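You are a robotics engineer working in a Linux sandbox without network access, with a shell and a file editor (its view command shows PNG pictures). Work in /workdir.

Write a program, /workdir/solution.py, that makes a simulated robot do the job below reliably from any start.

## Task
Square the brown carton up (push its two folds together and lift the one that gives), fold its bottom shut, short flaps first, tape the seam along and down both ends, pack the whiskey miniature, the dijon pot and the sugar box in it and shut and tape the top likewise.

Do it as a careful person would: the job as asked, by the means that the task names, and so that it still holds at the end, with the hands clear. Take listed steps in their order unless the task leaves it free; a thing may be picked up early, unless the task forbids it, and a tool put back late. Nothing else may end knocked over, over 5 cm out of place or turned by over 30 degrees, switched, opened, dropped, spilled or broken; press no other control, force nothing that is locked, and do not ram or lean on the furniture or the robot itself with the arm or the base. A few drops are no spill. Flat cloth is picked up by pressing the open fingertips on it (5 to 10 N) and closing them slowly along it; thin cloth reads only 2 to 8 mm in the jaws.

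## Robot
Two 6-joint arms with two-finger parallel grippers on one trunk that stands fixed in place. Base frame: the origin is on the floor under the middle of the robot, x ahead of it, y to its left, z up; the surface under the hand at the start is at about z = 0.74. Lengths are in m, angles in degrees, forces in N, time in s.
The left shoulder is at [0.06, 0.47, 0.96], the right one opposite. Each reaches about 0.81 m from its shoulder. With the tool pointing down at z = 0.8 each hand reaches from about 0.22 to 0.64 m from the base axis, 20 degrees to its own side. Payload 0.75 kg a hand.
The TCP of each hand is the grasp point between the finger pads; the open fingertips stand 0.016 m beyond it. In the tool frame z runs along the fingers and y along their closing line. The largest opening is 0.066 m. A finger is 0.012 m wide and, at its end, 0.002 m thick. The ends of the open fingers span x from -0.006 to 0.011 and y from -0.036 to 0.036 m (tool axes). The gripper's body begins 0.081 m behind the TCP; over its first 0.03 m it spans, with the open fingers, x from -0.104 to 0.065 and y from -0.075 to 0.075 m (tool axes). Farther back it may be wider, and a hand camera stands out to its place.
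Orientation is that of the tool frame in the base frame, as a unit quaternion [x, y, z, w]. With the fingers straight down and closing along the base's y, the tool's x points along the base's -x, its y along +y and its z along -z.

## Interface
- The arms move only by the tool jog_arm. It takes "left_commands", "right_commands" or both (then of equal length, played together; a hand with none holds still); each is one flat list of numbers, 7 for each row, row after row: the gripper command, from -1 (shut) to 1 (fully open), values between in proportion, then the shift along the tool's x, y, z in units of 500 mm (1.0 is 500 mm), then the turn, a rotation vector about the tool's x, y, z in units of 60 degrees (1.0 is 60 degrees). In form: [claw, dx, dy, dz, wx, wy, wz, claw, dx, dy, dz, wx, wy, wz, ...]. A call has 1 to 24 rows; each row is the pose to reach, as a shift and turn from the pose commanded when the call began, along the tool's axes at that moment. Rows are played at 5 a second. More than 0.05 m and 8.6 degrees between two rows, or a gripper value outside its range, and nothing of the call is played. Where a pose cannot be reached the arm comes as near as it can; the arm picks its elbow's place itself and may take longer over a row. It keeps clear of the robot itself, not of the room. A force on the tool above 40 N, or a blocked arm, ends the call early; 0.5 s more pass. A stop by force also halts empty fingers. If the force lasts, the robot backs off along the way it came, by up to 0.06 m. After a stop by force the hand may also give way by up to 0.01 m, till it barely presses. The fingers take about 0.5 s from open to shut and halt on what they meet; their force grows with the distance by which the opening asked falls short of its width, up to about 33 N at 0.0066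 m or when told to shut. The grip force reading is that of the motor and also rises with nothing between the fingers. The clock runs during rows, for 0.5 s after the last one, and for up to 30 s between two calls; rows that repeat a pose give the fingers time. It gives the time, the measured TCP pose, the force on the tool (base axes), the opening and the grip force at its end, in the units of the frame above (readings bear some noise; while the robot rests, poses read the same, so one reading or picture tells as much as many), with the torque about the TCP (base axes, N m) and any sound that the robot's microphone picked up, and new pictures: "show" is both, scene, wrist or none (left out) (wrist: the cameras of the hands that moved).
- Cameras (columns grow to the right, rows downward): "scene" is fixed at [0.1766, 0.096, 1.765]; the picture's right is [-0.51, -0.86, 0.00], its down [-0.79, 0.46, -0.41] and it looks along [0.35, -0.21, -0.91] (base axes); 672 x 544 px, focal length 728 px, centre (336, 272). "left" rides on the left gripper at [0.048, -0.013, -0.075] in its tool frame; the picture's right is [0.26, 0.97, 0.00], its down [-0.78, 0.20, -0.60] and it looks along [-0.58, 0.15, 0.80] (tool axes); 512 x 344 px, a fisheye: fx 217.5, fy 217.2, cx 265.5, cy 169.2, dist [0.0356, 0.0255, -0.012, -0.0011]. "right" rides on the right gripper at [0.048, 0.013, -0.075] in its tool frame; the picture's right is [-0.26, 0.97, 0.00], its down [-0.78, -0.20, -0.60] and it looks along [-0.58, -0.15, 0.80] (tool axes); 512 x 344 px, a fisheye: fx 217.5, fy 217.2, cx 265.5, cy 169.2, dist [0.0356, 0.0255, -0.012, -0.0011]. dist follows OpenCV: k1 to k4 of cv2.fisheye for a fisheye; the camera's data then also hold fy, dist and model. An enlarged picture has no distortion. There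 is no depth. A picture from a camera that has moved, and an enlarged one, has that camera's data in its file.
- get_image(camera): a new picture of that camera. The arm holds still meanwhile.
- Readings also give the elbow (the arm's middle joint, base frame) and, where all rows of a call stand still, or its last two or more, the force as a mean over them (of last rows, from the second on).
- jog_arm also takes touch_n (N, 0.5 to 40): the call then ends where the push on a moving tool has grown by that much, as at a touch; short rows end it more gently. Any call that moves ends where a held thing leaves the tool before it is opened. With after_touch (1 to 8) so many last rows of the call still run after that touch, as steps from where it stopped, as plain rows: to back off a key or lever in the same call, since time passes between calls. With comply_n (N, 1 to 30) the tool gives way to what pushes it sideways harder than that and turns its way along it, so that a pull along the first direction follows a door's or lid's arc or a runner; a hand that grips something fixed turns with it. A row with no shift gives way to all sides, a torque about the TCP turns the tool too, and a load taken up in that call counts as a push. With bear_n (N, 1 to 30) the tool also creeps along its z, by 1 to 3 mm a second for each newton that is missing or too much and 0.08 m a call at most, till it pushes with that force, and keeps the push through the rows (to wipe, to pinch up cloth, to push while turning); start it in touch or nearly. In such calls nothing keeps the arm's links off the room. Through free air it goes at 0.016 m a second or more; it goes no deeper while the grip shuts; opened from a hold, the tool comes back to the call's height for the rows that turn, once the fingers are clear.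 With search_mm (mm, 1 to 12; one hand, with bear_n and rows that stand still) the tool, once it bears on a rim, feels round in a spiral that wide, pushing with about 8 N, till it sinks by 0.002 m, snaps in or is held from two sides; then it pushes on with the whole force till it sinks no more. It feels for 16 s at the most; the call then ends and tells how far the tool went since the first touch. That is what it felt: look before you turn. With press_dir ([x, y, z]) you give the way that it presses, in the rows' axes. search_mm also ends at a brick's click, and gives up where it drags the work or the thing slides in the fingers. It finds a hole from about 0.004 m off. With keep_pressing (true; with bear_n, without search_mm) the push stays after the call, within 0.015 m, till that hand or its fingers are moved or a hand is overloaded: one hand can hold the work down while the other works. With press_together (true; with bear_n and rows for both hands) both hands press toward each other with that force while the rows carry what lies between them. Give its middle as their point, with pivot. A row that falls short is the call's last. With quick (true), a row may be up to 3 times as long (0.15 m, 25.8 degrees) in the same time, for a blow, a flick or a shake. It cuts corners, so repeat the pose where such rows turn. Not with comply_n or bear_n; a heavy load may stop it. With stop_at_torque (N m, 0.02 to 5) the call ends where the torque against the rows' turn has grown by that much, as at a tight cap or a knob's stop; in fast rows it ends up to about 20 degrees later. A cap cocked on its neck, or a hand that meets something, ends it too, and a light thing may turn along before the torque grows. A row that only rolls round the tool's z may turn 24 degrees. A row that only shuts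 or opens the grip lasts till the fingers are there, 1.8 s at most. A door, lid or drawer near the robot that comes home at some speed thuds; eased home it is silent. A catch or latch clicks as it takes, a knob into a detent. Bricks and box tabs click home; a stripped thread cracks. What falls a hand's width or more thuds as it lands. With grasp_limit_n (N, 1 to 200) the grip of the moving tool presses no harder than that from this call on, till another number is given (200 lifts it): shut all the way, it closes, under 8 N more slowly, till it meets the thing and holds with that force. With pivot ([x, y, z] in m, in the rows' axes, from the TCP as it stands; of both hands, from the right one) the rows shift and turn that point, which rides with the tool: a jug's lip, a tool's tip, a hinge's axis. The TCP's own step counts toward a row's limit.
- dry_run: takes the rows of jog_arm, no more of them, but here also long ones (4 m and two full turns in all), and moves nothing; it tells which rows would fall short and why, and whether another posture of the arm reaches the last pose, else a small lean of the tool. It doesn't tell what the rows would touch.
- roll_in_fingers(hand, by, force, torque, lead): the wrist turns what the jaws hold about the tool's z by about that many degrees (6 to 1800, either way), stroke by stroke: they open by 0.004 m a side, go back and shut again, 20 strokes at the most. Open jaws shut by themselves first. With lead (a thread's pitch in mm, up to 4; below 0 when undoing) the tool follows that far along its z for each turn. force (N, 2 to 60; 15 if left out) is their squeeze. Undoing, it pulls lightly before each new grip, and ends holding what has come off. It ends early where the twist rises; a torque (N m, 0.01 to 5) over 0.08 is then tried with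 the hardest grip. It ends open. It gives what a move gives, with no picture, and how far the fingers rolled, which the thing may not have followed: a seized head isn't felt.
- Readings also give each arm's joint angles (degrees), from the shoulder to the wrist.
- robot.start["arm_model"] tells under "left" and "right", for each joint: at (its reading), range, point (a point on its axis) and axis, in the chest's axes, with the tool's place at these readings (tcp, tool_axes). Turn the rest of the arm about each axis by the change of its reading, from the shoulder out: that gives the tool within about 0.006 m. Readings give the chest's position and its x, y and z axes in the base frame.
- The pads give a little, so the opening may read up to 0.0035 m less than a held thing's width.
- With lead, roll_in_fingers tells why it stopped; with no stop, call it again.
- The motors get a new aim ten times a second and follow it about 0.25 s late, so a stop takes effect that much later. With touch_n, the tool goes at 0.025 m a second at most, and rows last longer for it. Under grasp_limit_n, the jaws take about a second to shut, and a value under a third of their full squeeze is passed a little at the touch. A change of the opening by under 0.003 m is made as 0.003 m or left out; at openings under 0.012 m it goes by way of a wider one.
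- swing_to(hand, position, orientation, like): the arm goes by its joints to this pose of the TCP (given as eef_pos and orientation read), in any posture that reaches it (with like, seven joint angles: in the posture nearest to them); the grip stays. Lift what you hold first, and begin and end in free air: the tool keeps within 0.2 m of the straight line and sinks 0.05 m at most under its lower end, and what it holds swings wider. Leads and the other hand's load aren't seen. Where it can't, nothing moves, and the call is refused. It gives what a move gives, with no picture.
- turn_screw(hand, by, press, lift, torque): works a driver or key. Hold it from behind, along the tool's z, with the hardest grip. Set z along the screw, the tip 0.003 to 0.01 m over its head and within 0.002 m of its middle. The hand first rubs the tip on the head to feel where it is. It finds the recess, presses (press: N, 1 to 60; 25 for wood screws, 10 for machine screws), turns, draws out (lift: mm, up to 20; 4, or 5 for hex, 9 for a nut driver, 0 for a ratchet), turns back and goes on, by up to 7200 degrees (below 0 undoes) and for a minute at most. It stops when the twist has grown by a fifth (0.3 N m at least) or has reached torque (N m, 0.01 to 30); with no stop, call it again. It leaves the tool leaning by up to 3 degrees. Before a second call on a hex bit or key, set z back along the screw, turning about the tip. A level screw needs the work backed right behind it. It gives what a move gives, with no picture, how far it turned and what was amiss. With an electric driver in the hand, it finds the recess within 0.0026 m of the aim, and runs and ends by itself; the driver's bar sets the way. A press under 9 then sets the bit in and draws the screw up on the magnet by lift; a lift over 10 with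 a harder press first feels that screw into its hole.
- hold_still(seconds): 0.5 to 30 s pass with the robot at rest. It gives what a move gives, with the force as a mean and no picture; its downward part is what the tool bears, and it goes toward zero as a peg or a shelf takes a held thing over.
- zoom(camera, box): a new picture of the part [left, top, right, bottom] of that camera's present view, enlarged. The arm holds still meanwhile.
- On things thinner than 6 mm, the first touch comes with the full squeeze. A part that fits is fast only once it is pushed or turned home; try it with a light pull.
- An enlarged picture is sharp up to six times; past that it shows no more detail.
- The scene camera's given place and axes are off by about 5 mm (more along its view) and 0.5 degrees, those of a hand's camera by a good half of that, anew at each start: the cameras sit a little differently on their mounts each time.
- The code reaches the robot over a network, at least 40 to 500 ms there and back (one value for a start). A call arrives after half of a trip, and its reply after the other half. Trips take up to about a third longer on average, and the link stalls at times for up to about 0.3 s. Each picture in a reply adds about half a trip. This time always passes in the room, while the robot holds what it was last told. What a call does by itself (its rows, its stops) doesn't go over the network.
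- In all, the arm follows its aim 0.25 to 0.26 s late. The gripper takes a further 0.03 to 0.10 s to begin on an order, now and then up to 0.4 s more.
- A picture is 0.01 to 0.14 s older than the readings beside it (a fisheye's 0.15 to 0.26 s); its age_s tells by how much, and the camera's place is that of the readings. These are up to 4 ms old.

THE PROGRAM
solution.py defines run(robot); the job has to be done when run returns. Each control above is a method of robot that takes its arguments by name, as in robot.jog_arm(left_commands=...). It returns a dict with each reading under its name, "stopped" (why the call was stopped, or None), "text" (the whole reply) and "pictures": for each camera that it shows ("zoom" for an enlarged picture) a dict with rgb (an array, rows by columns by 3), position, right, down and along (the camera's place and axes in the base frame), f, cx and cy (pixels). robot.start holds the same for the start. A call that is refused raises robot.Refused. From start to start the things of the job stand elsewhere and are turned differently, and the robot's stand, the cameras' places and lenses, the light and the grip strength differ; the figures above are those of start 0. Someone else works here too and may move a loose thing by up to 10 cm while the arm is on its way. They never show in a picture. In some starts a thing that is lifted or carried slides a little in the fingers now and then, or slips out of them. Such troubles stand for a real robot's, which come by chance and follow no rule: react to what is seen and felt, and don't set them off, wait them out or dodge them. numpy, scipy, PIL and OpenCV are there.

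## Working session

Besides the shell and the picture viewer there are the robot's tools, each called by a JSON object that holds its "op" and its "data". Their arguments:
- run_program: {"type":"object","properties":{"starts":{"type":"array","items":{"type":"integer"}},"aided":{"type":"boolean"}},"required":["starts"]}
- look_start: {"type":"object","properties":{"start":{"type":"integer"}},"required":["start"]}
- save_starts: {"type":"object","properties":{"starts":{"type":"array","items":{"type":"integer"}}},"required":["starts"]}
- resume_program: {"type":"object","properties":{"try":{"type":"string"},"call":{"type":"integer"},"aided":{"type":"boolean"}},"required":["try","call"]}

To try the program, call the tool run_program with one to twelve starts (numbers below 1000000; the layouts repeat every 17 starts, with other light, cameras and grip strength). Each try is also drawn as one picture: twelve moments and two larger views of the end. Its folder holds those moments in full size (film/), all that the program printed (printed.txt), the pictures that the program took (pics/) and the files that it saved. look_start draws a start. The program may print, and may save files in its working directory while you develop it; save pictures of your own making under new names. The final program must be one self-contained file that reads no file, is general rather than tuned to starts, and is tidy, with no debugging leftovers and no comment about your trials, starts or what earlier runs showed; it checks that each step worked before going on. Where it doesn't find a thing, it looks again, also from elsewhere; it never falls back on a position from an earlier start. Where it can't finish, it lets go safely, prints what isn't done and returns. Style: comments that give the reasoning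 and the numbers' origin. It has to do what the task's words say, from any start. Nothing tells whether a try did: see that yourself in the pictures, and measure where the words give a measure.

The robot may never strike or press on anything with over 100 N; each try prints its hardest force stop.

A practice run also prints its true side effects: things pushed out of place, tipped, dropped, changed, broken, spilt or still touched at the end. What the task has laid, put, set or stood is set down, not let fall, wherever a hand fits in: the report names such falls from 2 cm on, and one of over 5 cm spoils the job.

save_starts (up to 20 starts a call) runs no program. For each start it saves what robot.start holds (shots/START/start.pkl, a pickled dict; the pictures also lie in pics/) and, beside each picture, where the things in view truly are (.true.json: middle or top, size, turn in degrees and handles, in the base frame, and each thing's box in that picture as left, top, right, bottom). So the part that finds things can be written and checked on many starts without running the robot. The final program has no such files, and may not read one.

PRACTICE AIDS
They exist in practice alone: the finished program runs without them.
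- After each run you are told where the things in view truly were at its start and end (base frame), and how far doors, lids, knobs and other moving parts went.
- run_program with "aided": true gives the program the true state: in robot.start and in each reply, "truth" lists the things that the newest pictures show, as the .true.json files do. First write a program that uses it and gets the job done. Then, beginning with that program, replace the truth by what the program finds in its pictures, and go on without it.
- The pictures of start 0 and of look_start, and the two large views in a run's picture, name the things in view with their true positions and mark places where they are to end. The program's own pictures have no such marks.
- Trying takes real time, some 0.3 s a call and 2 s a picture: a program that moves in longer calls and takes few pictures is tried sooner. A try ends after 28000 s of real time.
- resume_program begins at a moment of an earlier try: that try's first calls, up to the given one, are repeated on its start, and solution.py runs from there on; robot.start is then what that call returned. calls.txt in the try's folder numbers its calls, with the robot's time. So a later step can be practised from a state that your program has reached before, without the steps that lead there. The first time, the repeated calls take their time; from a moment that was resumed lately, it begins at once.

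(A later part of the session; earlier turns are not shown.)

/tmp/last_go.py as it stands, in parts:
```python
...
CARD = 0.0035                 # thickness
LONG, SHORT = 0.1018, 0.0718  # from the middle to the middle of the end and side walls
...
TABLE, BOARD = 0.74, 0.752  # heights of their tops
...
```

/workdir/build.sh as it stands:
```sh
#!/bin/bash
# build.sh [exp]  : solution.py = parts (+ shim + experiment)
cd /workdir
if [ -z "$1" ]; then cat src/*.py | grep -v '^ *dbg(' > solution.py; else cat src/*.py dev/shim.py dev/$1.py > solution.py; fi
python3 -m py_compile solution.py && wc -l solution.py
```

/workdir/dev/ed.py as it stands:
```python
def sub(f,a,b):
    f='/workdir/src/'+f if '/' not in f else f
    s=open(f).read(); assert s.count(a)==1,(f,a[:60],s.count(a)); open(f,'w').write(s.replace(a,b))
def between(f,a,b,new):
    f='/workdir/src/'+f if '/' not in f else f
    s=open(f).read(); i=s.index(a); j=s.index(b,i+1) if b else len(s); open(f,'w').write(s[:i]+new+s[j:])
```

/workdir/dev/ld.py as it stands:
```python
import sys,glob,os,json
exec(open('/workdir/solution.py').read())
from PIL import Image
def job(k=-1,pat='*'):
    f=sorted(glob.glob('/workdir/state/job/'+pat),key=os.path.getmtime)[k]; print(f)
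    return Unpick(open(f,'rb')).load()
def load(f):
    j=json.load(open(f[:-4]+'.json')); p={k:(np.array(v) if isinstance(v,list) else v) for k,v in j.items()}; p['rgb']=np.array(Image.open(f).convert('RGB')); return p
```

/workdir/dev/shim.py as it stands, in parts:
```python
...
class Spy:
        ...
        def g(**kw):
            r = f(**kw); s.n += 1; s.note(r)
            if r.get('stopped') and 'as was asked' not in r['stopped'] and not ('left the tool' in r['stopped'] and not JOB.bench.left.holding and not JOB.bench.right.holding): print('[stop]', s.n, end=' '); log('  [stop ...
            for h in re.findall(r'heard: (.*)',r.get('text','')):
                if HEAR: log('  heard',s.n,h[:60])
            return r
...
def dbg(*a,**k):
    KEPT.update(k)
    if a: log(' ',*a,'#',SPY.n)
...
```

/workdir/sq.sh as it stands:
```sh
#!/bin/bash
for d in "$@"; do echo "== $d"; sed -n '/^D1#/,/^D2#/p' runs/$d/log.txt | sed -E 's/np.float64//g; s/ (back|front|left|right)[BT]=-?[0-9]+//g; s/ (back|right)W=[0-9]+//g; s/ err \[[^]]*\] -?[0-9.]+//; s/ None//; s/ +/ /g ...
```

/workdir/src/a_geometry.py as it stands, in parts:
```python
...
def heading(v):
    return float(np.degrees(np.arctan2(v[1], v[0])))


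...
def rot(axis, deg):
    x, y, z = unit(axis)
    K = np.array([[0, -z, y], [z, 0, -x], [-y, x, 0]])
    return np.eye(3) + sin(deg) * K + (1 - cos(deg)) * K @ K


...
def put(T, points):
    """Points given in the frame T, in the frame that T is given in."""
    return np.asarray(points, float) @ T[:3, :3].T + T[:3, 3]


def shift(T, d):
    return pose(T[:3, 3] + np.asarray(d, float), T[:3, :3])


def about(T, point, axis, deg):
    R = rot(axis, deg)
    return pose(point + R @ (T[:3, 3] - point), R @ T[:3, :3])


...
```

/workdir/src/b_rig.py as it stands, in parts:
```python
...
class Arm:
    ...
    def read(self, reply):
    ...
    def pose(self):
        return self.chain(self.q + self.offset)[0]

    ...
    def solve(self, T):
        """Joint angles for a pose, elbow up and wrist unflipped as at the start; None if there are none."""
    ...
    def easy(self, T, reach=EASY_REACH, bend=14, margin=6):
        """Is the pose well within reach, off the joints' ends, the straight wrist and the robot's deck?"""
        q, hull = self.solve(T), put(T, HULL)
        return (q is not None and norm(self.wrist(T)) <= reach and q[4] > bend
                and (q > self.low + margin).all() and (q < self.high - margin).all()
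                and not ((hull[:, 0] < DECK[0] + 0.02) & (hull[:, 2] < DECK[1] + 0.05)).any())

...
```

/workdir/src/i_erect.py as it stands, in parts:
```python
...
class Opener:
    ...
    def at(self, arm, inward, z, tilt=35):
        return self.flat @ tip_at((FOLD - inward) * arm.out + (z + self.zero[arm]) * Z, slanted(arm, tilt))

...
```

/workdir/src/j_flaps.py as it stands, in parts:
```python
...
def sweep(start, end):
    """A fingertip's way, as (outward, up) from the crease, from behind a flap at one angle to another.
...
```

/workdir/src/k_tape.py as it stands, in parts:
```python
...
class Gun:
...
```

```bash
cd /workdir && ./sq.sh 134_start115 ; sed -n '/^D1#/,/^D2#/p' runs/134_start115/log.txt | wc -l;  sed -E 's/np.float64//g; s/ (back|front|left|right)[BT]=-?[0-9]+//g; s/ (back|right)W=[0-9]+//g; s/ err \[[^]]*\] -?[0-9.]+//; s/ None//; s/ +/ /g' runs/134_start115/log.txt | tail -13 | cut -c1-110; cat src/k_tape.py
```

```text
== 134_start115
0
 up 11.0 [12. -6. -6.] [-8. -8. 4.] # 231
 back # 233 true [ 0.428 -0.062 0.81 ] yaw 77.3 leftW=50
 back [ 5. -5. -5.] [ 9. 3. -2.] # 233
 straddle # 237 true [ 0.429 -0.061 0.81 ] yaw 77.3 leftW=47
 straddle [ 6. -4. -6.] [-7. -3. 4.] 0.0215 # 237
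 up # 240 true [ 0.44 -0.025 0.826] yaw 76.7 leftW=85
 up [-8. 12. 9.] [-13. -11. 8.] 0.0205 # 240
 over # 243 true [ 0.44 -0.041 0.892] yaw 76.1 leftW=135
 over [-1. 11. -7.] [-1. -7. 9.] 0.0205 # 243
 let go # 248 true [ 0.436 -0.029 0.825] yaw 77.3 leftW=86
 # 248
 inspect l0.76 r0.75 s0.79 skew 4 [0, 0, 3, -33] # 263 true [ 0.436 -0.029 0.825] yaw 77.3 leftW=86
D2#264 t=509


# ---------------------------------------------------------------------------
# The tape gun, in the right hand
# ---------------------------------------------------------------------------

class Gun:
    GRIP = pose([-0.2, 0.0345, -0.003], DOWN)  # the hand on the handle, next to the frame
    HANDLE_WIDTH = 0.021
    MIDDLE = np.array([-0.14, 0.04, 0.0])
    ROLLER = 0.012  # its radius with the tape on it
    UPRIGHT = np.column_stack([-Z, X, -Y])  # roller down, tape roll away from the robot

    def __init__(self, bench):
        self.bench, self.rig, self.sight, self.arm = bench, bench.rig, bench.sight, bench.right
        self.home = None       # where it lay at first
        self.hand = self.GRIP  # the hand's pose in the gun's frame

    def find(self):
        """Look down on the gun from close by: where it seems to be, where it lay, then all over the right side."""
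        middle = self.MIDDLE
        found = find_gun(self.sight.picture('scene'))
        places = [put(found[0], middle)] if found and found[1] > 0.4 else []
        places += [] if self.home is None else [put(self.home, middle)]
        places += [put(self.bench.board, [x, y, 0.03]) for y in (-0.31, -0.45, -0.17) for x in (0, -0.12, 0.12)]
        for place in places:
            for _ in range(3):
                self.rig.travel({self.arm: self.arm.viewing(place, 0.28 * Z - 0.05 * X)}, {self.arm: OPEN})
                T, quality = find_gun(self.sight.picture('right')) or (None, 0)
                if quality < 0.5:
                    break
                if norm((put(T, middle) - place)[:2]) < 0.05:
                    return T
                place = put(T, middle)
        raise Trouble('the tape gun is not to be found')

    def rising(self, lying):
        """The hand's way from the lying gun to the upright one.

        Lifted level, the gun would swivel in the fingers; so it is raised about its nose,
        which stays on the board till the gun hangs steeply, and swung round on it.
        """
        nose, turn = lying[:2, 3], heading(lying[:3, 0])
        spot = np.array([0.4, -0.44])  # ahead of the shoulder, where the wrist can point at the carton
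        stages = [(nose, turn, up) for up in (0, 5, 10, 20)]
        stages += [(nose + t * (spot - nose), turn + t * (-90 - turn), min(40, 28 + 40 * t))
                   for t in np.linspace(0, 1, 10)]
        stages += [(spot, -90, up) for up in range(45, 91, 5)]
        return [pose([*p, BOARD + GUN_HALF_WIDTH * cos(up) + self.ROLLER * sin(up) + max(0, up - 70) * 0.0015],
                     rot(Z, t) @ rot(Y, up)) @ self.GRIP for p, t, up in stages]

    def seize(self, T):
        """Grip the handle with the hand at T; False if it is not there."""
        arm, rig = self.arm, self.rig
        rig.travel({arm: shift(T, 0.05 * Z)}, {arm: 0.05}, Goods.LOW)
        if rig.feel(arm, T, 12, 0.004) < 0.004:
            rig.grip({arm: SHUT})
            if abs(arm.opening - self.HANDLE_WIDTH) < 0.004:
                arm.holding, self.hand = 'tape gun', self.GRIP
                return True
        self.release(OPEN)
        return False

    def release(self, jaws=0.05):
        self.arm.holding = None
        self.rig.grip({self.arm: jaws})
        self.rig.by({self.arm: 0.08 * Z})

    def slew(self, lying):
        """Drag a gun that has fallen the wrong way round back toward its usual heading, about its middle."""
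        turn = heading(lying[:3, 0]) % 360
        by = np.clip((0 if turn < 145 else 290) - turn, -110, 110)
        start, end = put(lying, self.MIDDLE), np.array([self.bench.board[0, 3], -0.34, lying[2, 3]])
        # The hand takes it whichever way round leaves its wrist the room to turn.
        grip = self.GRIP @ pose(R=rot(Z, 180 * (abs(wrap(turn + by / 2 - 15)) > 90)))
        if self.seize(lying @ grip):
            self.rig.go({self.arm: [shift(about(lying, start, Z, t * by), t * (end - start)) @ pose(R=rot(Y, up)) @ grip
                                    for t, up in zip([0, *np.linspace(0, 1, 12), 1], [5] * 13 + [1])]}, step=0.015)
            self.release()

    def take(self):
        for _ in range(6):
            T = self.find()
            way = self.rising(T)
            if not -100 < heading(T[:3, 0]) < 30:
                self.slew(T)
            elif self.seize(way[0]):
                self.home = T if self.home is None else self.home
                self.rig.go({self.arm: way}, step=0.015)
                return self.rig.by({self.arm: 0.08 * Z})
        raise Trouble('the hand does not get hold of the tape gun')

    def is_raised(self):
        return bool(self.arm.holding and (self.arm.goal @ inv(self.hand))[2, 0] < -0.6)

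    def put_back(self):
        arm, rig = self.arm, self.rig
        way = [shift(T, 0.004 * Z) for T in self.rising(self.home)[::-1]]
        rig.go({arm: [shift(way[0], (arm.goal - way[0])[2, 3] * Z), shift(way[0], 0.01 * Z)]})
        rig.go({arm: way}, step=0.015)
        self.release()

    def recover(self):
        """Bring the gun back to its place after it has slipped out of the fingers."""
        for _ in range(4):
            self.arm.holding = None
            self.rig.grip({self.arm: OPEN})
            self.rig.by({self.arm: -0.05 * self.arm.goal[:3, 2], self.bench.left: 0.05 * Z})
            self.bench.rest()
            try:
                self.take()
                return self.put_back()
            except Slipped:
                continue
        raise Trouble('the tape gun keeps slipping out of the fingers')

    def leave(self):
        """See that the gun lies as it lay at first; it may have slid in the fingers before it was put back."""
        for _ in range(3):
            distance, angle = apart(*(T @ pose(self.MIDDLE) for T in (self.find(), self.home)))
            dbg('gun off', round(distance * 1e3), round(angle))
            if distance < 0.035 and angle < 15:
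                return
            self.take()
            self.put_back()
        raise Trouble('the tape gun does not come to lie in its place')

    def measure(self):
        """See how far the gun has swivelled sideways in the fingers.

        The left hand, which holds the flaps down, looks right along the seam at the tape over the roller.
        """
        T, grip = self.arm.pose @ inv(self.hand), self.hand[:3, 3]
        profile = cross_section(self.sight.picture('left'), put(T, -0.025 * X), T[:3, 0], T[:3, 2])
        # Red over blue: the tape's logarithm is 0.7 or more above that of anything behind it.
        band = np.convolve(profile[:, 0] - profile[:, 2], [-1 / 12] * 6 + [1 / 24] * 24 + [-1 / 12] * 6, 'valid')
        aside = 0.002 * (band.argmax() - (len(band) - 1) / 2)
        dbg('gun', round(band.max(), 2), round(aside * 1e3))
        if band.max() > 0.35:
            self.hand = about(self.hand, grip, Y, np.degrees(aside / (-0.025 - grip[0])))

    def at(self, top, u, w, slant, pry=0):
        """The hand's pose that has the roller u along the seam and w over the top, the handle slanting ahead.

        The roller is pressed sideways by turning the hand on by pry, which forces the jaws apart.
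        """
        T = top @ pose([u, 0, w], rot(Y, -slant) @ self.UPRIGHT) @ self.hand
        return about(T, T[:3, 3], top[:3, 1], pry)

    def move(self, top, *stages):
        """Through the air, by these (u, w, slant)."""
        self.rig.reach({self.arm: [self.at(top, *stage) for stage in stages]}, step=0.01)

    def roll(self, top, *stages):
        """On the carton, by these (u, w, slant, pry)."""
        self.rig.go({self.arm: [self.at(top, *stage) for stage in stages]}, step=0.005, turn=2.5)

    def press(self, top, u, w, slant, torque):
        """Pry the roller against an end wall till the twist has grown by torque; returns the angle."""
        free = self.arm.torque
        for pry in np.sign(u) * np.arange(17, 36, 3):
            self.roll(top, (u, w, slant, pry))
            if abs((self.arm.torque - free) @ top[:3, 1]) > torque:
                break
        dbg('pry', pry, round((self.arm.torque - free) @ top[:3, 1], 2), self.arm.opening)
        return pry

    def settle(self, top):
        """With the roller bearing on the top, the hand's height tells how far the gun has slid down."""
        slid = (inv(top) @ self.arm.pose @ inv(self.hand))[2, 3] - self.ROLLER
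        self.hand = shift(self.hand, -max(slid, 0) * X)
        return slid


def hold_seam(bench, top):
    """The open left hand presses both long flaps down at the near end, a fingertip on each."""
    def at(w):
        return top @ tip_at([-0.065, 0, w], rot(Y, -40) @ DOWN)

    bench.rig.travel({bench.left: at(0.058)}, {bench.left: OPEN}, top[2, 3] + 0.07)
    # The flaps push back with about 15 N, and the tilted hand gives 20 mm to that.
    bench.rig.go({bench.left: at(-0.018)}, step=0.006)


def hold_aside(bench, top):
    """Once the tape holds the flaps, the left hand makes way and steadies the carton beside the seam.

    It leans away from the gun, on the narrow sides of its fingers: their backs could catch in the crease.
    """
    def at(w):
        return top @ tip_at([0.02, 0.052, w], rot(Z, -90) @ rot(Y, -54) @ DOWN)

    rig, left = bench.rig, bench.left
    rig.by({left: 0.04 * Z}, step=0.008)
    # On the way it is righted, since the straight way would lead through the stretched wrist.
    righted = top @ tip_at([-0.03, 0.14, 0.05], rot(Z, -45) @ rot(Y, -15) @ DOWN)
    rig.go({left: [shift(left.goal, 0.1 * Y + 0.02 * Z), righted, shift(at(0.05), 0.05 * Y), at(0.03)]})
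    rig.go({left: at(-0.017)}, step=0.006)


def lay_strip(bench, gun, torque):
    """One strip: up the far end, along the seam and down the near end.

    The tape sticks where the roller presses with 4 N or more; on the end walls that takes a twist of about 1 N m.
    """
    rig, top = bench.rig, bench.top
    end = LONG + CARD / 2 + gun.ROLLER  # where the roller touches an end wall
    bench.rest(bench.left)
    over = gun.at(top, end + 0.02, 0.04, 12)
    rig.reach({gun.arm: [shift(gun.arm.goal, max(0, (over - gun.arm.goal)[2, 3]) * Z), shift(over, -0.12 * Y), over]})
    hold_seam(bench, top)
    gun.measure()

    gun.move(top, (end + 0.02, 0.03, 10), (end + 0.02, -0.056, 10))
    pry = gun.press(top, end - 0.008, -0.054, 8, torque)
    gun.roll(top, (end - 0.008, -0.004, 8, pry), (end + 0.004, 0.0, 6))

    # The flaps' ends make a notch that would catch the roller. So it hops over, lands and rolls back to the edge.
    # At a slant of 3 degrees, the push along the handle and the tape's drag balance about the grip.
    gun.move(top, (end + 0.004, 0.04, 3), (0.07, 0.04, 3))
    gun.measure()
    gun.roll(top, (0.07, 0.03, 3), (0.07, 0.0, 3))
    if gun.settle(top) > -0.006:
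        # Aiming 20 mm too low presses with about 10 N.
        gun.roll(top, (0.07, -0.008, 3), (0.088, -0.008, 3), (0.025, -0.008, 3))
        hold_aside(bench, top)
        gun.roll(top, (-0.085, -0.008, 3), (-0.1, -0.004, 3), (-end, 0.004, 3), (-end - 0.022, 0.008, 5))
        # The blade is 22 mm behind the roller; it clears the edge only from a slant of 38 degrees on.
        gun.move(top, (-end - 0.022, 0.008, 40), (-end - 0.015, -0.021, 50))
        pry = gun.press(top, -end + 0.006, -0.021, 50, torque - 0.2)
        gun.roll(top, (-end + 0.006, -0.05, 50, pry))
        # Righting the gun brings the blade against the tape.
        gun.roll(top, (-end + 0.006, -0.04, 20, pry))
        gun.roll(top, (-end - 0.04, -0.02, 20), (-end - 0.04, 0.02, 15))
        gun.roll(top, (-end - 0.02, 0.06, 10))
    rig.go({gun.arm: shift(gun.at(top, -0.05, 0.06, 5), -0.2 * Y)})
    rig.by({bench.left: 0.05 * Z + 0.02 * Y})


def cross_section(pic, point, along, across):
    """The logarithms of the colours on a line across a band, every 2 mm up to 80 mm from the point."""
    grid = np.linspace(-0.008, 0.008, 9)[:, None, None] * along + np.linspace(-0.08, 0.08, 81)[:, None] * across
    patch = cv2.remap(pic['rgb'], project(pic, point + grid).astype(np.float32), None, cv2.INTER_LINEAR)
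    return np.median(np.log(patch + 8.0), 0)


def tape_shows(pic, point, along, across):
    """Does a band as wide as the tape (48 mm) stand out in colour from the card on both its sides?"""
    profile, contrast = cross_section(pic, point, along, across), 0.0
    for k in range(34, 47):
        band, one, other = (np.median(profile[k + a:k + b], 0) for a, b in ((-10, 11), (-20, -13), (14, 21)))
        way = unit(2 * band - one - other + 1e-9)
        contrast = max(contrast, min((band - one) @ way, (band - other) @ way))
    dbg('t',round(contrast,2))
    # Tape gives 0.18 or more even in the shade, bare card 0.06 at most.
    return contrast > 0.11


def is_taped(bench):
    """Look at the seam and the near end from the robot's side, then back at the far end from beyond it."""
    arm, top = bench.right, bench.top
    along, across = top[:3, 0], top[:3, 1]
    seam = [(put(top, u * X), along) for u in np.linspace(-0.086, 0.086, 8)]
    near, far = ([(put(top, [s * (LONG + CARD / 2), 0, w]), Z) for w in (-0.016, -0.038)] for s in (-1, 1))
    for view, spots in ((arm.viewing(put(top, -0.04 * X), [-0.15, -0.06, 0.17], 20), seam + near),
                        (arm.viewing(put(top, [LONG, 0, -0.03]), [0.1, -0.12, 0.11], 222, 30), far)):
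        bench.rig.travel({arm: view}, {arm: OPEN}, top[2, 3] + 0.07)
        pic = bench.sight.picture(arm.name)
        if not all([tape_shows(pic, point, way, across) for point, way in spots]):
            return False
    return True


def tape_seam(bench, gun):
    """Lay strips, each with a fresh grip and pressed a little harder, till the tape is seen all along."""
    for torque in (1.1, 1.25, 1.4, 1.4, 1.5):
        bring(bench)
        try:
            gun.take()
            lay_strip(bench, gun, torque)
            gun.put_back()
        except Slipped as why:
            print(f'Picking it up again: {why}.')
            gun.recover()
        bench.upper.update(left=90.0, right=90.0)
        bench.inspect()
        # A flap that the tape does not hold stands at about 45 degrees.
        if min(bench.upper['left'], bench.upper['right']) > 60:
            bench.upper.update(dict.fromkeys(SIDE_OF, 90.0))
            if is_taped(bench):
                return
    raise Trouble('the tape does not stick all along')
```

```bash
cd /workdir && cat > /tmp/r2.py <<'E'
exec(open('/workdir/dev/ld.py').read())
J=job()[0]; b=J.bench; a=b.right; g=J.gun
a.low=a.low-30*np.array([0,0,0,1,0,1]); a.high=a.high+30*np.array([0,0,0,1,0,1])
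end = LONG + CARD / 2 + g.ROLLER
def qs(x,y,yaw,sw,slid=0.006):
    top=pose([x,y,BOARD+0.104],rot(Z,yaw)); grip=Gun.GRIP[:3,3]
    g.hand=shift(about(Gun.GRIP,grip,Y,sw),-slid*X)
    out=[]
    for st in ((-end-0.022,0.008,5),(-end-0.022,0.008,25),(-end-0.022,0.008,40),(-end-0.015,-0.021,50),(-end+0.006,-0.021,50,-20),(-end+0.006,-0.05,50,-20),(-end-0.04,-0.02,20)):
        out.append(a.solve(g.at(top,*st)))
    return out
for x,y,yaw in ((0.394,-0.068,-3.9),(0.41,-0.063,-1.5),(0.367,-0.045,5),(0.427,-0.07,-4),(0.355,-0.045,1)):
    for sw in (-6,0):
        print(x,y,yaw,sw,[None if q is None else (int(q[3]),int(q[4]),int(q[5])) for q in qs(x,y,yaw,sw)])
print(qs(0.394,-0.068,-3.9,-5)[3],a.low,a.high)
E
python3 /tmp/r2.py; for s in 109 110 111 112 113 114 116 117; do grep -B1 -E "^D(6|11)#" runs/133_start$s/log.txt | grep -o "true.*yaw -\?[0-9.]*" | tr '\n' ' '; echo; done
```

```text
/workdir/state/job/508.8_0.4255_-0.1489.pkl
0.394 -0.068 -3.9 -6 [(120, 45, 40), (142, 37, 4), (166, 39, -30), (178, 53, -49), (174, 56, -67), (174, 63, -68), (145, 42, 4)]
0.394 -0.068 -3.9 0 [(127, 52, 33), (143, 47, 1), (159, 49, -26), (168, 60, -44), (162, 61, -61), (163, 68, -63), (146, 52, 2)]
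0.41 -0.063 -1.5 -6 [(114, 49, 44), (132, 41, 11), (154, 41, -21), (167, 53, -43), (164, 57, -62), (165, 64, -64), (135, 45, 11)]
0.41 -0.063 -1.5 0 [(121, 56, 37), (134, 51, 7), (149, 51, -19), (159, 62, -39), (153, 62, -57), (154, 68, -60), (137, 55, 7)]
0.367 -0.045 5 -6 [(112, 51, 45), (129, 43, 13), (150, 42, -19), (165, 55, -42), (161, 58, -60), (162, 66, -63), (132, 47, 13)]
0.367 -0.045 5 0 [(119, 58, 37), (131, 53, 8), (146, 52, -17), (156, 63, -39), (150, 64, -56), (152, 70, -60), (134, 57, 8)]
0.427 -0.07 -4 -6 [(115, 48, 44), (133, 40, 10), (155, 40, -22), (168, 53, -43), (165, 56, -62), (166, 63, -64), (136, 44, 10)]
0.427 -0.07 -4 0 [(122, 55, 36), (135, 50, 6), (150, 50, -20), (159, 61, -40), (154, 61, -57), (155, 68, -60), (138, 54, 6)]
0.355 -0.045 1 -6 [(120, 45, 40), (142, 37, 3), (167, 39, -31), (179, 53, -49), (175, 56, -67), (175, 64, -68), (145, 42, 4)]
0.355 -0.045 1 0 [(127, 52, 32), (143, 47, 1), (160, 49, -26), (169, 61, -44), (163, 61, -61), (164, 68, -64), (146, 52, 1)]
[ 79.494   1.663 145.917 176.596  54.413 -48.281] [-175. -104.    2. -205. -105. -205.] [175.  70. 178. 205. 126. 205.]
true [ 0.403 -0.062  0.873] yaw -4.8 true [ 0.398 -0.065  0.804] yaw 1.2 
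true [ 0.359 -0.05   0.873] yaw 2.4 true [ 0.366 -0.056  0.804] yaw 6.4 
true [ 0.406 -0.06   0.873] yaw -4.0 true [ 0.394 -0.066  0.804] yaw -1.2 
true [ 0.406 -0.061  0.873] yaw -4.8 true [ 0.412 -0.069  0.804] yaw -1.2 
true [ 0.363 -0.05   0.873] yaw 4.8 true [ 0.386 -0.051  0.804] yaw 9.6 
true [ 0.416 -0.06   0.873] yaw -5.2 true [ 0.419 -0.068  0.804] yaw -0.8 
true [ 0.356 -0.04   0.873] yaw 2.0 true [ 0.353 -0.049  0.804] yaw 9.3 
true [ 0.4   -0.062  0.873] yaw -4.0 true [ 0.402 -0.066  0.804] yaw -0.8 
```

```bash
cd /workdir && python3 - <<'E'
exec(open('dev/ed.py').read())
f='src/k_tape.py'
sub(f,"""        # The blade is 22 mm behind the roller; it clears""","""        # Close to the robot the forearm runs out of roll, unless the gun is turned a little about the edge.
        askew = (about(top, put(top, -end * X), Z, turn) for turn in range(0, 9, 2))
        top = next((T for T in askew if gun.arm.easy(gun.at(T, -end - 0.015, -0.021, 50), margin=3)), top)
        dbg('askew', round(heading(top[:3, 0]) - heading(bench.top[:3, 0])))
        # The blade is 22 mm behind the roller; it clears""")
E
cat > /tmp/r3.py <<'E'
exec(open('/workdir/dev/ld.py').read())
J=job()[0]; b=J.bench; a=b.right; gun=J.gun
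end = LONG + CARD / 2 + gun.ROLLER
for x,y,yaw in ((0.394,-0.068,-3.9),(0.41,-0.063,-1.5),(0.367,-0.045,5),(0.427,-0.07,-4),(0.355,-0.045,1),(0.35,-0.05,0),(0.385,-0.05,10)):
  o=[]
  for sw in (-8,-6,0,6):
    top=pose([x,y,BOARD+0.104],rot(Z,yaw)); grip=Gun.GRIP[:3,3]
    gun.hand=shift(about(Gun.GRIP,grip,Y,sw),-0.006*X)
    t=next((turn for turn in range(0,9,2) if a.easy(gun.at(about(top, put(top, -end * X), Z, turn), -end - 0.015, -0.021, 50), margin=3)),None)
    T=about(top, put(top, -end * X), Z, t or 0)
    o.append((t,[a.solve(gun.at(T,-end+0.006,w,50,p)) is not None for w,p in ((-0.021,-17),(-0.05,-17),(-0.05,-35))].count(False)))
  print(x,y,yaw,o)
E
python3 /tmp/r3.py; sed -n '/^D10#/,/^D11#/p' runs/133_start113/log.txt | sed -E 's/np.float64//g; s/ (back|front|left|right)[BW]=-?[0-9]+//g; s/ err \[[^]]*\] -?[0-9.]+//' | grep -vE "heard|^  t |^    |File" | cut -c1-170 | head -40; cat src/j_flaps.py
```

```text
/workdir/state/job/508.8_0.4255_-0.1489.pkl
0.394 -0.068 -3.9 [(4, 0), (4, 0), (0, 0), (0, 0)]
0.41 -0.063 -1.5 [(0, 0), (0, 0), (0, 0), (0, 0)]
0.367 -0.045 5 [(0, 0), (0, 0), (0, 0), (0, 0)]
0.427 -0.07 -4 [(0, 0), (0, 0), (0, 0), (0, 0)]
0.355 -0.045 1 [(6, 0), (4, 0), (0, 0), (0, 0)]
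0.35 -0.05 0 [(6, 0), (6, 0), (2, 0), (0, 0)]
0.385 -0.05 10 [(0, 0), (0, 0), (0, 0), (0, 0)]
D10#756 t=1343
  inspect l0.72 r0.78 s0.84 skew -2 [0, -48, -54, -54] # 778 true [ 0.372 -0.048  0.804] yaw 5.9 backT=-55 frontT=-55 leftT=0 rightT=-49
  inspect r0.63 s0.67 skew -1 [90, 117, -57, -54] # 792 true [ 0.368 -0.05   0.804] yaw 5.3 backT=-55 frontT=-55 leftT=40 rightT=111
  [stop] 800 stopped in row 6 (right hand): the force on the tool passed its limit at 47 N (the readings are from after the stop); th
  TROUBLE stopped in row 6 (right hand): the force on the tool passed its limit at 47 N (the readings are from after the stop); the commanded pose is now the measured one
<run_path>.Trouble: stopped in row 6 (right hand): the force on the tool passed its limit at 47 N (the readings are from after the stop); the commanded pose is now the me
 # 800
  inspect l0.58 r0.64 s0.78 skew -1 [51, 69, -57, -54] # 818 true [ 0.385 -0.044  0.804] yaw 7.1 backT=-55 frontT=-55 leftT=50 rightT=67
  inspect r0.64 s0.63 skew -1 [48, 111, -54, -54] # 834 true [ 0.385 -0.046  0.804] yaw 7.6 backT=-55 frontT=-55 leftT=50 rightT=112
  inspect r0.72 s0.64 skew -2 [90, 90, -57, -54] # 854 true [ 0.385 -0.048  0.804] yaw 7.3 backT=-55 frontT=-55 leftT=97 rightT=100
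  hold [ 1. -1.  4.] # 854
  hold [ 4. -4.  8.] # 855
  hold [ 2. -2.  9.] # 856
  inspect l0.82 r0.80 s0.90 skew -1 [88, 88, 42, 45] # 888 true [ 0.386 -0.051  0.804] yaw 9.6 backT=44 frontT=46 leftT=97 rightT=87
D11#889 t=1572


# ---------------------------------------------------------------------------
# Folding the flaps. A crease springs back by about 11 degrees and 0.4 of the
# rest, and it is stiff against the carton's weight: each push needs a second
# hand against it.
# ---------------------------------------------------------------------------

FLAT_ENOUGH = 80  # a short flap that stands higher jams the long ones
PINCHES = (0.0115, 0.009, 0.007)  # the jaws' openings for a first, second and third pinch


def crease(bench, side):
    """The middle of an upper flap's crease, and the direction out of its wall."""
    B = bench.carton
    out = B[:3, :3] @ SIDE_OF[side]
    half, high = (LONG, HINGE_SHORT) if side in ('far', 'near') else (SHORT, HINGE_LONG)
    return B[:3, 3] + half * out + high * Z, out


def sweep(start, end):
    """A fingertip's way, as (outward, up) from the crease, from behind a flap at one angle to another.

    Under a flap that hangs outward it first has to come in from beyond the edge.
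    """
    first = max(start - 30, -88)
    angles = np.array([first, *np.linspace(first, end, 10)])
    radii = np.array([0.09 if start < -20 else 0.053] + [0.053] * 10)
    return np.column_stack([-radii * sin(angles), radii * cos(angles)])


def along_sweep(place, angles, values):
    """A value that changes with the angle at which a place of a sweep lies."""
    return np.interp(heading([place[1], -place[0]]), angles, values)


def straddling(bench, arm, side, place, width, tilt, lean=0):
    """The open hand across a crease, its inner fingertip at place.

    tilt brings the wrist outward; lean brings it along the crease, toward the shoulder.
    """
    point, out = crease(bench, side)
    along = np.cross(Z, out) * np.sign(np.cross(Z, out) @ (arm.shoulder - point))
    tilted = rot(np.cross(Z, out), tilt)
    R = tilted @ rot(np.cross(Z, along), lean) @ aim(-Z, np.cross(along, Z))
    return tip_at(point + place[0] * out + place[1] * Z + tilted @ out * width / 2, R)


def pushing(bench, arm, place, along=0.0):
    """Shut fingers at place by the long flap on the arm's side; they steepen as it comes down."""
    point, out = crease(bench, arm.name)
    R, tilt = bench.carton[:3, :3], along_sweep(place, [0, 45, 90], [62, 52, 42])
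    return tip_at(point + place[0] * out + place[1] * Z + along * R[:, 0], R @ slanted(arm, tilt))


def follow(bench, paths, jaws):
    """Go to where the paths begin, and slowly along them; jaws gives an opening, or one for each pose."""
    bench.rig.travel({arm: path[0] for arm, path in paths.items()},
                     {arm: np.ravel(widths)[0] for arm, widths in jaws.items()}, bench.carton[2, 3] + 0.14)
    bench.rig.go(paths, jaws, step=0.008)


def pinch(bench, sides, gap, tilt, lean=0):
    """Squeeze folded short flaps against the inside of their walls, so that they stay level.

    Fingertips 21 mm under the crease and 12.5 mm apart bend a flap to about 160 degrees; it springs back to 90.
    """
    def at(arm, width, up=-0.021):
        outer = np.interp(width, [gap, OPEN], [0.003, 0.009])
        return straddling(bench, arm, sides[arm], (outer - width * cos(tilt), up + width * sin(tilt) / 2),
                          width, tilt, lean)

    rig = bench.rig
    rig.bear({arm: at(arm, OPEN) for arm in sides}, 0.02)
    extra = {arm: (arm.goal - at(arm, OPEN))[2, 3] * Z for arm in sides}
    widths = np.linspace(OPEN, gap, 11)
    rig.go({arm: [shift(at(arm, w), extra[arm]) for w in widths] for arm in sides},
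           dict.fromkeys(sides, widths), rest=3)
    widths = np.linspace(gap, 0.05, 5)
    rig.go({arm: [at(arm, w) for w in widths] for arm in sides}, dict.fromkeys(sides, widths), rest=1)
    rig.go({arm: at(arm, 0.05, 0.045) for arm in sides}, step=0.012)
    bench.upper.update(dict.fromkeys(sides.values(), 88.0))


def fold_bottom_ends(bench):
    """Fold both short flaps of the bottom; the carton stands with one toward each hand."""
    sides = {bench.right: 'far', bench.left: 'near'}
    for gap in PINCHES:
        follow(bench, {arm: [straddling(bench, arm, side, p, OPEN, 12) for p in sweep(bench.upper[side], 85)]
                       for arm, side in sides.items()}, dict.fromkeys(sides, OPEN))
        pinch(bench, sides, gap, 12)
        bench.inspect()
        sides = {arm: side for arm, side in sides.items() if bench.upper[side] < FLAT_ENOUGH}
        if not sides:
            return
    raise Trouble('a short flap does not stay down')


def take_by_flap(bench, arm, end):
    """Grip the upright long flap that is to end on the arm's side, and slide the carton to the pose end."""
    rig, B = bench.rig, bench.carton
    point, _ = crease(bench, arm.name)
    G = inv(B) @ pose(point + 0.045 * Z, B[:3, :3] @ DOWN)
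    rig.travel({arm: shift(B @ G, 0.055 * Z)}, {arm: 0.05}, B[2, 3] + 0.135)
    rig.reach({arm: B @ G})
    rig.grip({arm: SHUT})
    rig.go({arm: [shift(blend(B, end, t) @ G, 0.002 * Z) for t in np.linspace(0, 1, 7)]}, step=0.012)
    rig.reach({arm: end @ G})
    bench.expect(end)


def turn_lengthwise(bench):
    """The gun rolls toward the robot, so the seam has to point at it."""
    for _ in range(3):
        end = bench.station(ON_FLAPS)
        take_by_flap(bench, bench.right, end)
        bench.rig.grip({bench.right: 0.04})
        bench.inspect()
        if bench.is_at(end):
            return
    raise Trouble('the carton does not turn')


def fold_side(bench, arms, along=0.0):
    """Push the long flaps on these arms' sides down, and stay on them."""
    paths = {arm: [pushing(bench, arm, p, along) for p in sweep(bench.upper[arm.name], 98)] for arm in arms}
    follow(bench, paths, dict.fromkeys(arms, SHUT))
    bench.rig.bear({arm: path[-1] for arm, path in paths.items()}, 0.015)


def let_up(bench):
    """Both hands leave the long flaps, which spring back to about 50 degrees and so lock the short ones."""
    bench.rig.go({arm: [pushing(bench, arm, p, put(inv(bench.carton) @ arm.goal, FINGERTIP * Z)[0])
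                        for p in sweep(50, 85)[::-1]] for arm in bench.arms}, step=0.015)
    bench.upper.update(far=88.0, near=88.0, left=48.0, right=48.0)
    bench.inspect()
    return min(bench.upper['left'], bench.upper['right']) > 35


def fold_sides(bench):
    """Fold both long flaps at once, so that each push backs the other."""
    for _ in range(3):
        bring(bench)
        given = [arm for arm in bench.arms if bench.upper[arm.name] > 35]
        if len(given) == 1:
            # The carton would slide before the stiffer flap gives, so it is first pinned down by the other.
            fold_side(bench, given)
        fold_side(bench, [arm for arm in bench.arms if [arm] != given])
        if let_up(bench):
            return
    raise Trouble('the long flaps do not fold')


def bend_out(bench, sides, end):
    """Bend upright flaps outward with the flat of the shut fingers, 50 mm from the crease."""
    def at(arm, angle, gap):
        point, out = crease(bench, sides[arm])
        across = np.eye(3) if sides[arm] == 'near' else rot(Z, 90 * arm.out[1])
        R = bench.carton[:3, :3] @ rot(X, -25 * arm.out[1]) @ across @ DOWN
        return tip_at(point + rot(np.cross(Z, out), angle) @ (0.05 * Z - gap * out), R)

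    starts = {arm: max(0.0, -bench.upper[side]) for arm, side in sides.items()}
    follow(bench, {arm: [at(arm, start, 0.025)] + [at(arm, a, 0.005) for a in np.linspace(start, end, 9)]
                   for arm, start in starts.items()}, dict.fromkeys(sides, SHUT))
    bench.rig.go({arm: [at(arm, a, 0.008) for a in np.linspace(end, 40, 4)] for arm in sides}, step=0.015)
    bench.upper.update(dict.fromkeys(sides.values(), -0.6 * (end - 18)))


def open_top(bench):
    """Bend the long flaps and the near one out of the way: the hand is wider than the carton."""
    rig, left, right = bench.rig, bench.left, bench.right

    def long_flaps():
        bend_out(bench, {arm: arm.name for arm in bench.arms}, 118)

    def near_flap():
        # Held by the far flap, in line with the pull, the carton neither tips nor swivels.
        follow(bench, {right: [straddling(bench, right, 'far', (0, up), 0, 0, 20) for up in (0.085, 0.012)]},
               {right: 0.04})
        rig.grip({right: SHUT})
        bend_out(bench, {left: 'near'}, 105)
        rig.grip({right: 0.04})

    for bend, sides, enough in ((long_flaps, ['left', 'right'], -45), (near_flap, ['near'], -35)):
        for _ in range(3):
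            bring(bench)
            bend()
            bench.inspect()
            if max(bench.upper[side] for side in sides) < enough:
                break
        else:
            raise Trouble('the top flaps do not stay open')


def fold_top(bench):
    """Shut the top, short flaps first.

    The goods leave room to pinch only the far flap. The left hand holds the
    near one down till the right long flap is over it.
    """
    rig, left, right = bench.rig, bench.left, bench.right

    def near(place):
        T = straddling(bench, left, 'near', place, 0.04, along_sweep(place, [-30, 60], [25, 0]), 15)
        return shift(T, 0.03 * bench.carton[:3, 1])  # clear of the right long flap

    def far(last_width):
        """The far hand begins narrow and leaning in, for its reach."""
        way = sweep(bench.upper['far'], 85)
        widths = [along_sweep(p, [0, 60], [0.02, last_width]) for p in way]
        return [straddling(bench, right, 'far', p, w, along_sweep(p, [0, 60], [-15, 0]), 20)
                for p, w in zip(way, widths)], widths

    def look():
        """The left hand hides its long flap, which has not been touched and so keeps its angle."""
        angle = bench.upper['left']
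        bench.inspect(right)
        bench.upper['left'] = angle

    bring(bench)
    path, widths = far(0.02)
    follow(bench, {left: [near(p) for p in sweep(bench.upper['near'], 85)], right: path}, {left: 0.04, right: widths})
    # The outer fingertip comes to bear next to the crease, with about 15 N; that also holds the carton.
    rig.go({left: near((-0.05, -0.015)), right: shift(right.goal, 0.05 * Z)}, step=0.006)
    bench.upper.update(near=90.0, far=45.0)
    look()
    for gap in PINCHES:
        path, widths = far(OPEN)
        follow(bench, {right: path}, {right: widths})
        pinch(bench, {right: 'far'}, gap, 0, 20)
        look()
        if bench.upper['far'] >= FLAT_ENOUGH:
            break
    else:
        raise Trouble('the far flap does not stay down')
    # With less than 10 N on it, the carton would swivel away from the next push.
    for _ in range(3):
        dbg('hold', left.force.round())
        if left.force[2] < 10:
            rig.by({left: -0.005 * Z}, step=0.005)
    fold_side(bench, [right], along=0.04)
    rig.by({left: 0.05 * Z}, step=0.008)
    fold_side(bench, [left])
    if not let_up(bench):
        fold_sides(bench)
```

```bash
cd /workdir && f(){ sed -E 's/np.float64//g; s/ (back|front|left|right)[BW]=-?[0-9]+//g; s/ err \[[^]]*\] -?[0-9.]+//' | grep -vE "heard|^  t |^    |File|^<run|TROUBLE" | cut -c1-170; }; sed -n '/^D10#/,/^D11#/p' runs/123_start108/log.txt | f | head -6; echo; for d in runs/133_start1{09,10,11,12,14,16,17} runs/123_start10[1235678]; do sed -n '/^D10#/,/^D11#/p' $d/log.txt | grep -E "inspect r|hold" | sed -E 's/.*skew -?[0-9]+ \[(-?[0-9]+),.*leftT=(-?[0-9]+).*/\1(\2)/; s/ *hold \[.* (-?[0-9]+)\.\].*/h\1/' | tr '\n' ' '; echo; done; sed -n '/^D9#/,/^D10#/p' runs/133_start116/log.txt | f | head -30;  sed -n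 '/^D11#/,/^D12#/p' runs/133_start116/log.txt | sed -E 's/np.float64//g; s/ (back|front|left|right)[BW]=-?[0-9]+//g' | grep -v "rip" | cut -c1-150 | head -40
```

```text
D10#644 t=1261
  inspect l0.74 r0.78 s0.80 skew -3 [0, -48, -57, -57] # 665 true [ 0.372 -0.055  0.804] yaw 5.1 backT=-56 frontT=-57 leftT=-0 rightT=-48
  inspect r0.69 s0.66 skew -2 [45, 111, -54, -57] # 680 true [ 0.363 -0.057  0.804] yaw 3.1 backT=-56 frontT=-57 leftT=46 rightT=111
  inspect r0.69 s0.66 skew -3 [90, 90, -54, -57] # 695 true [ 0.363 -0.06   0.804] yaw 2.8 backT=-56 frontT=-57 leftT=91 rightT=102
  [stop] 714 stopped in row 15 (left hand): the force on the tool passed its limit at 40 N (the readings are from after the stop); th
 # 714

39(39) 90(93) h2 h5 h7 
42(42) 90(91) h11 h11 h11 
39(37) 90(95) h2 h6 h7 
45(45) 90(92) h13 h13 h13 
42(41) 90(94) h3 h8 h7 
33(36) 90(91) h2 h7 h8 
39(39) 90(92) h3 h7 h8 
42(41) 90(91) 
36(38) 90(93) 
42(43) 90(92) 
30(35) 90(91) 
39(40) 90(92) 
39(39) 90(93) 
45(46) 90(91) 90(91) 90(94) 
D9#525 t=890
  inspect l0.74 r0.75 s0.85 skew -4 [0, -45, -54, -54] # 547 true [0.367 0.012 0.805] yaw 3.7 backT=-54 frontT=-54 leftT=-0 rightT=-46
  confirm sugar 0.09 # 567
  inspect l0.74 s0.87 skew -3 [0, -45, -54, -57] # 575 true [0.367 0.012 0.805] yaw 3.7 backT=-54 frontT=-54 leftT=-0 rightT=-46
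  confirm sugar 0.99 # 598
  confirm sugar 0.99 # 636
  confirm sugar 0.99 # 651
  inspect l0.74 s0.85 skew -2 [0, -45, -54, -57] # 659 true [0.367 0.012 0.805] yaw 3.7 backT=-54 frontT=-54 leftT=-0 rightT=-46
  confirm whisk 0.77 # 675
  confirm whisk 0.85 # 693
  inspect l0.75 s0.84 skew -2 [0, -45, -54, -54] # 701 true [0.367 0.012 0.805] yaw 3.7 backT=-54 frontT=-54 leftT=-0 rightT=-46
  confirm dijon 0.87 # 718
  confirm dijon 0.88 # 732
  inspect l0.72 s0.83 skew -2 [0, -48, -54, -57] # 739 true [0.367 0.012 0.805] yaw 3.7 backT=-54 frontT=-54 leftT=-0 rightT=-46
D10#740 t=1221
D11#829 t=1382
  gun 1.17 1 # 861
  pry 17.0 -1.31 0.0241 # 866
  gun 1.15 -13 # 871
  settle 0.019 # 873 true [-21   2   4] [ 0 -1  0] est [-19   0   0] [ 0 -4  0] roller err [2 7 2] o 0.0218
  pry -17.0 0.93 0.0255 # 884
  heard 886 snap
  inspect l0.58 r0.59 s0.59 skew -2 [88, 88, 87, 90] # 904 true [ 0.355 -0.05   0.804] yaw 6.7 err [ 1. -3.  2.] -0.8 backT=90 frontT=90 leftT=91 righ
  t 0.74 # 911
  t 0.92 # 911
  t 1.06 # 911
  t 1.06 # 911
  t 1.04 # 911
  t 1.04 # 911
  t 1.03 # 911
  t 0.69 # 911
  t 0.46 # 911
  t 0.38 # 911
  t 0.01 # 917
  t 0.18 # 917
  gun 1.17 -3 # 948
  pry 17.0 -1.3 0.0248 # 953
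  gun 1.12 -9 # 959
  settle 0.005 # 961 true [-7  2  7] [ 0 -3 -1] est [-5  0  0] [ 0 -4  0] roller err [ 0 -2  2] o 0.0218
  pry -20.0 1.07 0.0258 # 973
  inspect l0.69 r0.62 s0.62 skew -2 [90, 90, 90, 90] # 995 true [ 0.359 -0.053  0.804] yaw 6.7 err [-0. -3.  2.] -0.5 backT=90 frontT=90 leftT=91 righ
  t 0.72 # 1002
  t 1.0 # 1002
  t 1.05 # 1002
  t 1.08 # 1002
  t 1.06 # 1002
  t 1.01 # 1002
  t 1.03 # 1002
  t 1.01 # 1002
  t 0.49 # 1002
  t 0.37 # 1002
  t 0.3 # 1010
  t 0.18 # 1010
D12#1011 t=1761
```

```bash
cd /workdir && python3 - <<'E'
exec(open('dev/ed.py').read())
sub('src/j_flaps.py',"""        way = sweep(bench.upper['far'], 85)
""","""        way = sweep(min(bench.upper['far'], 45), 85)  # the edges of the goods can make it seem lower than it is
""")
E
./build.sh go
```

```text
2435 solution.py
```

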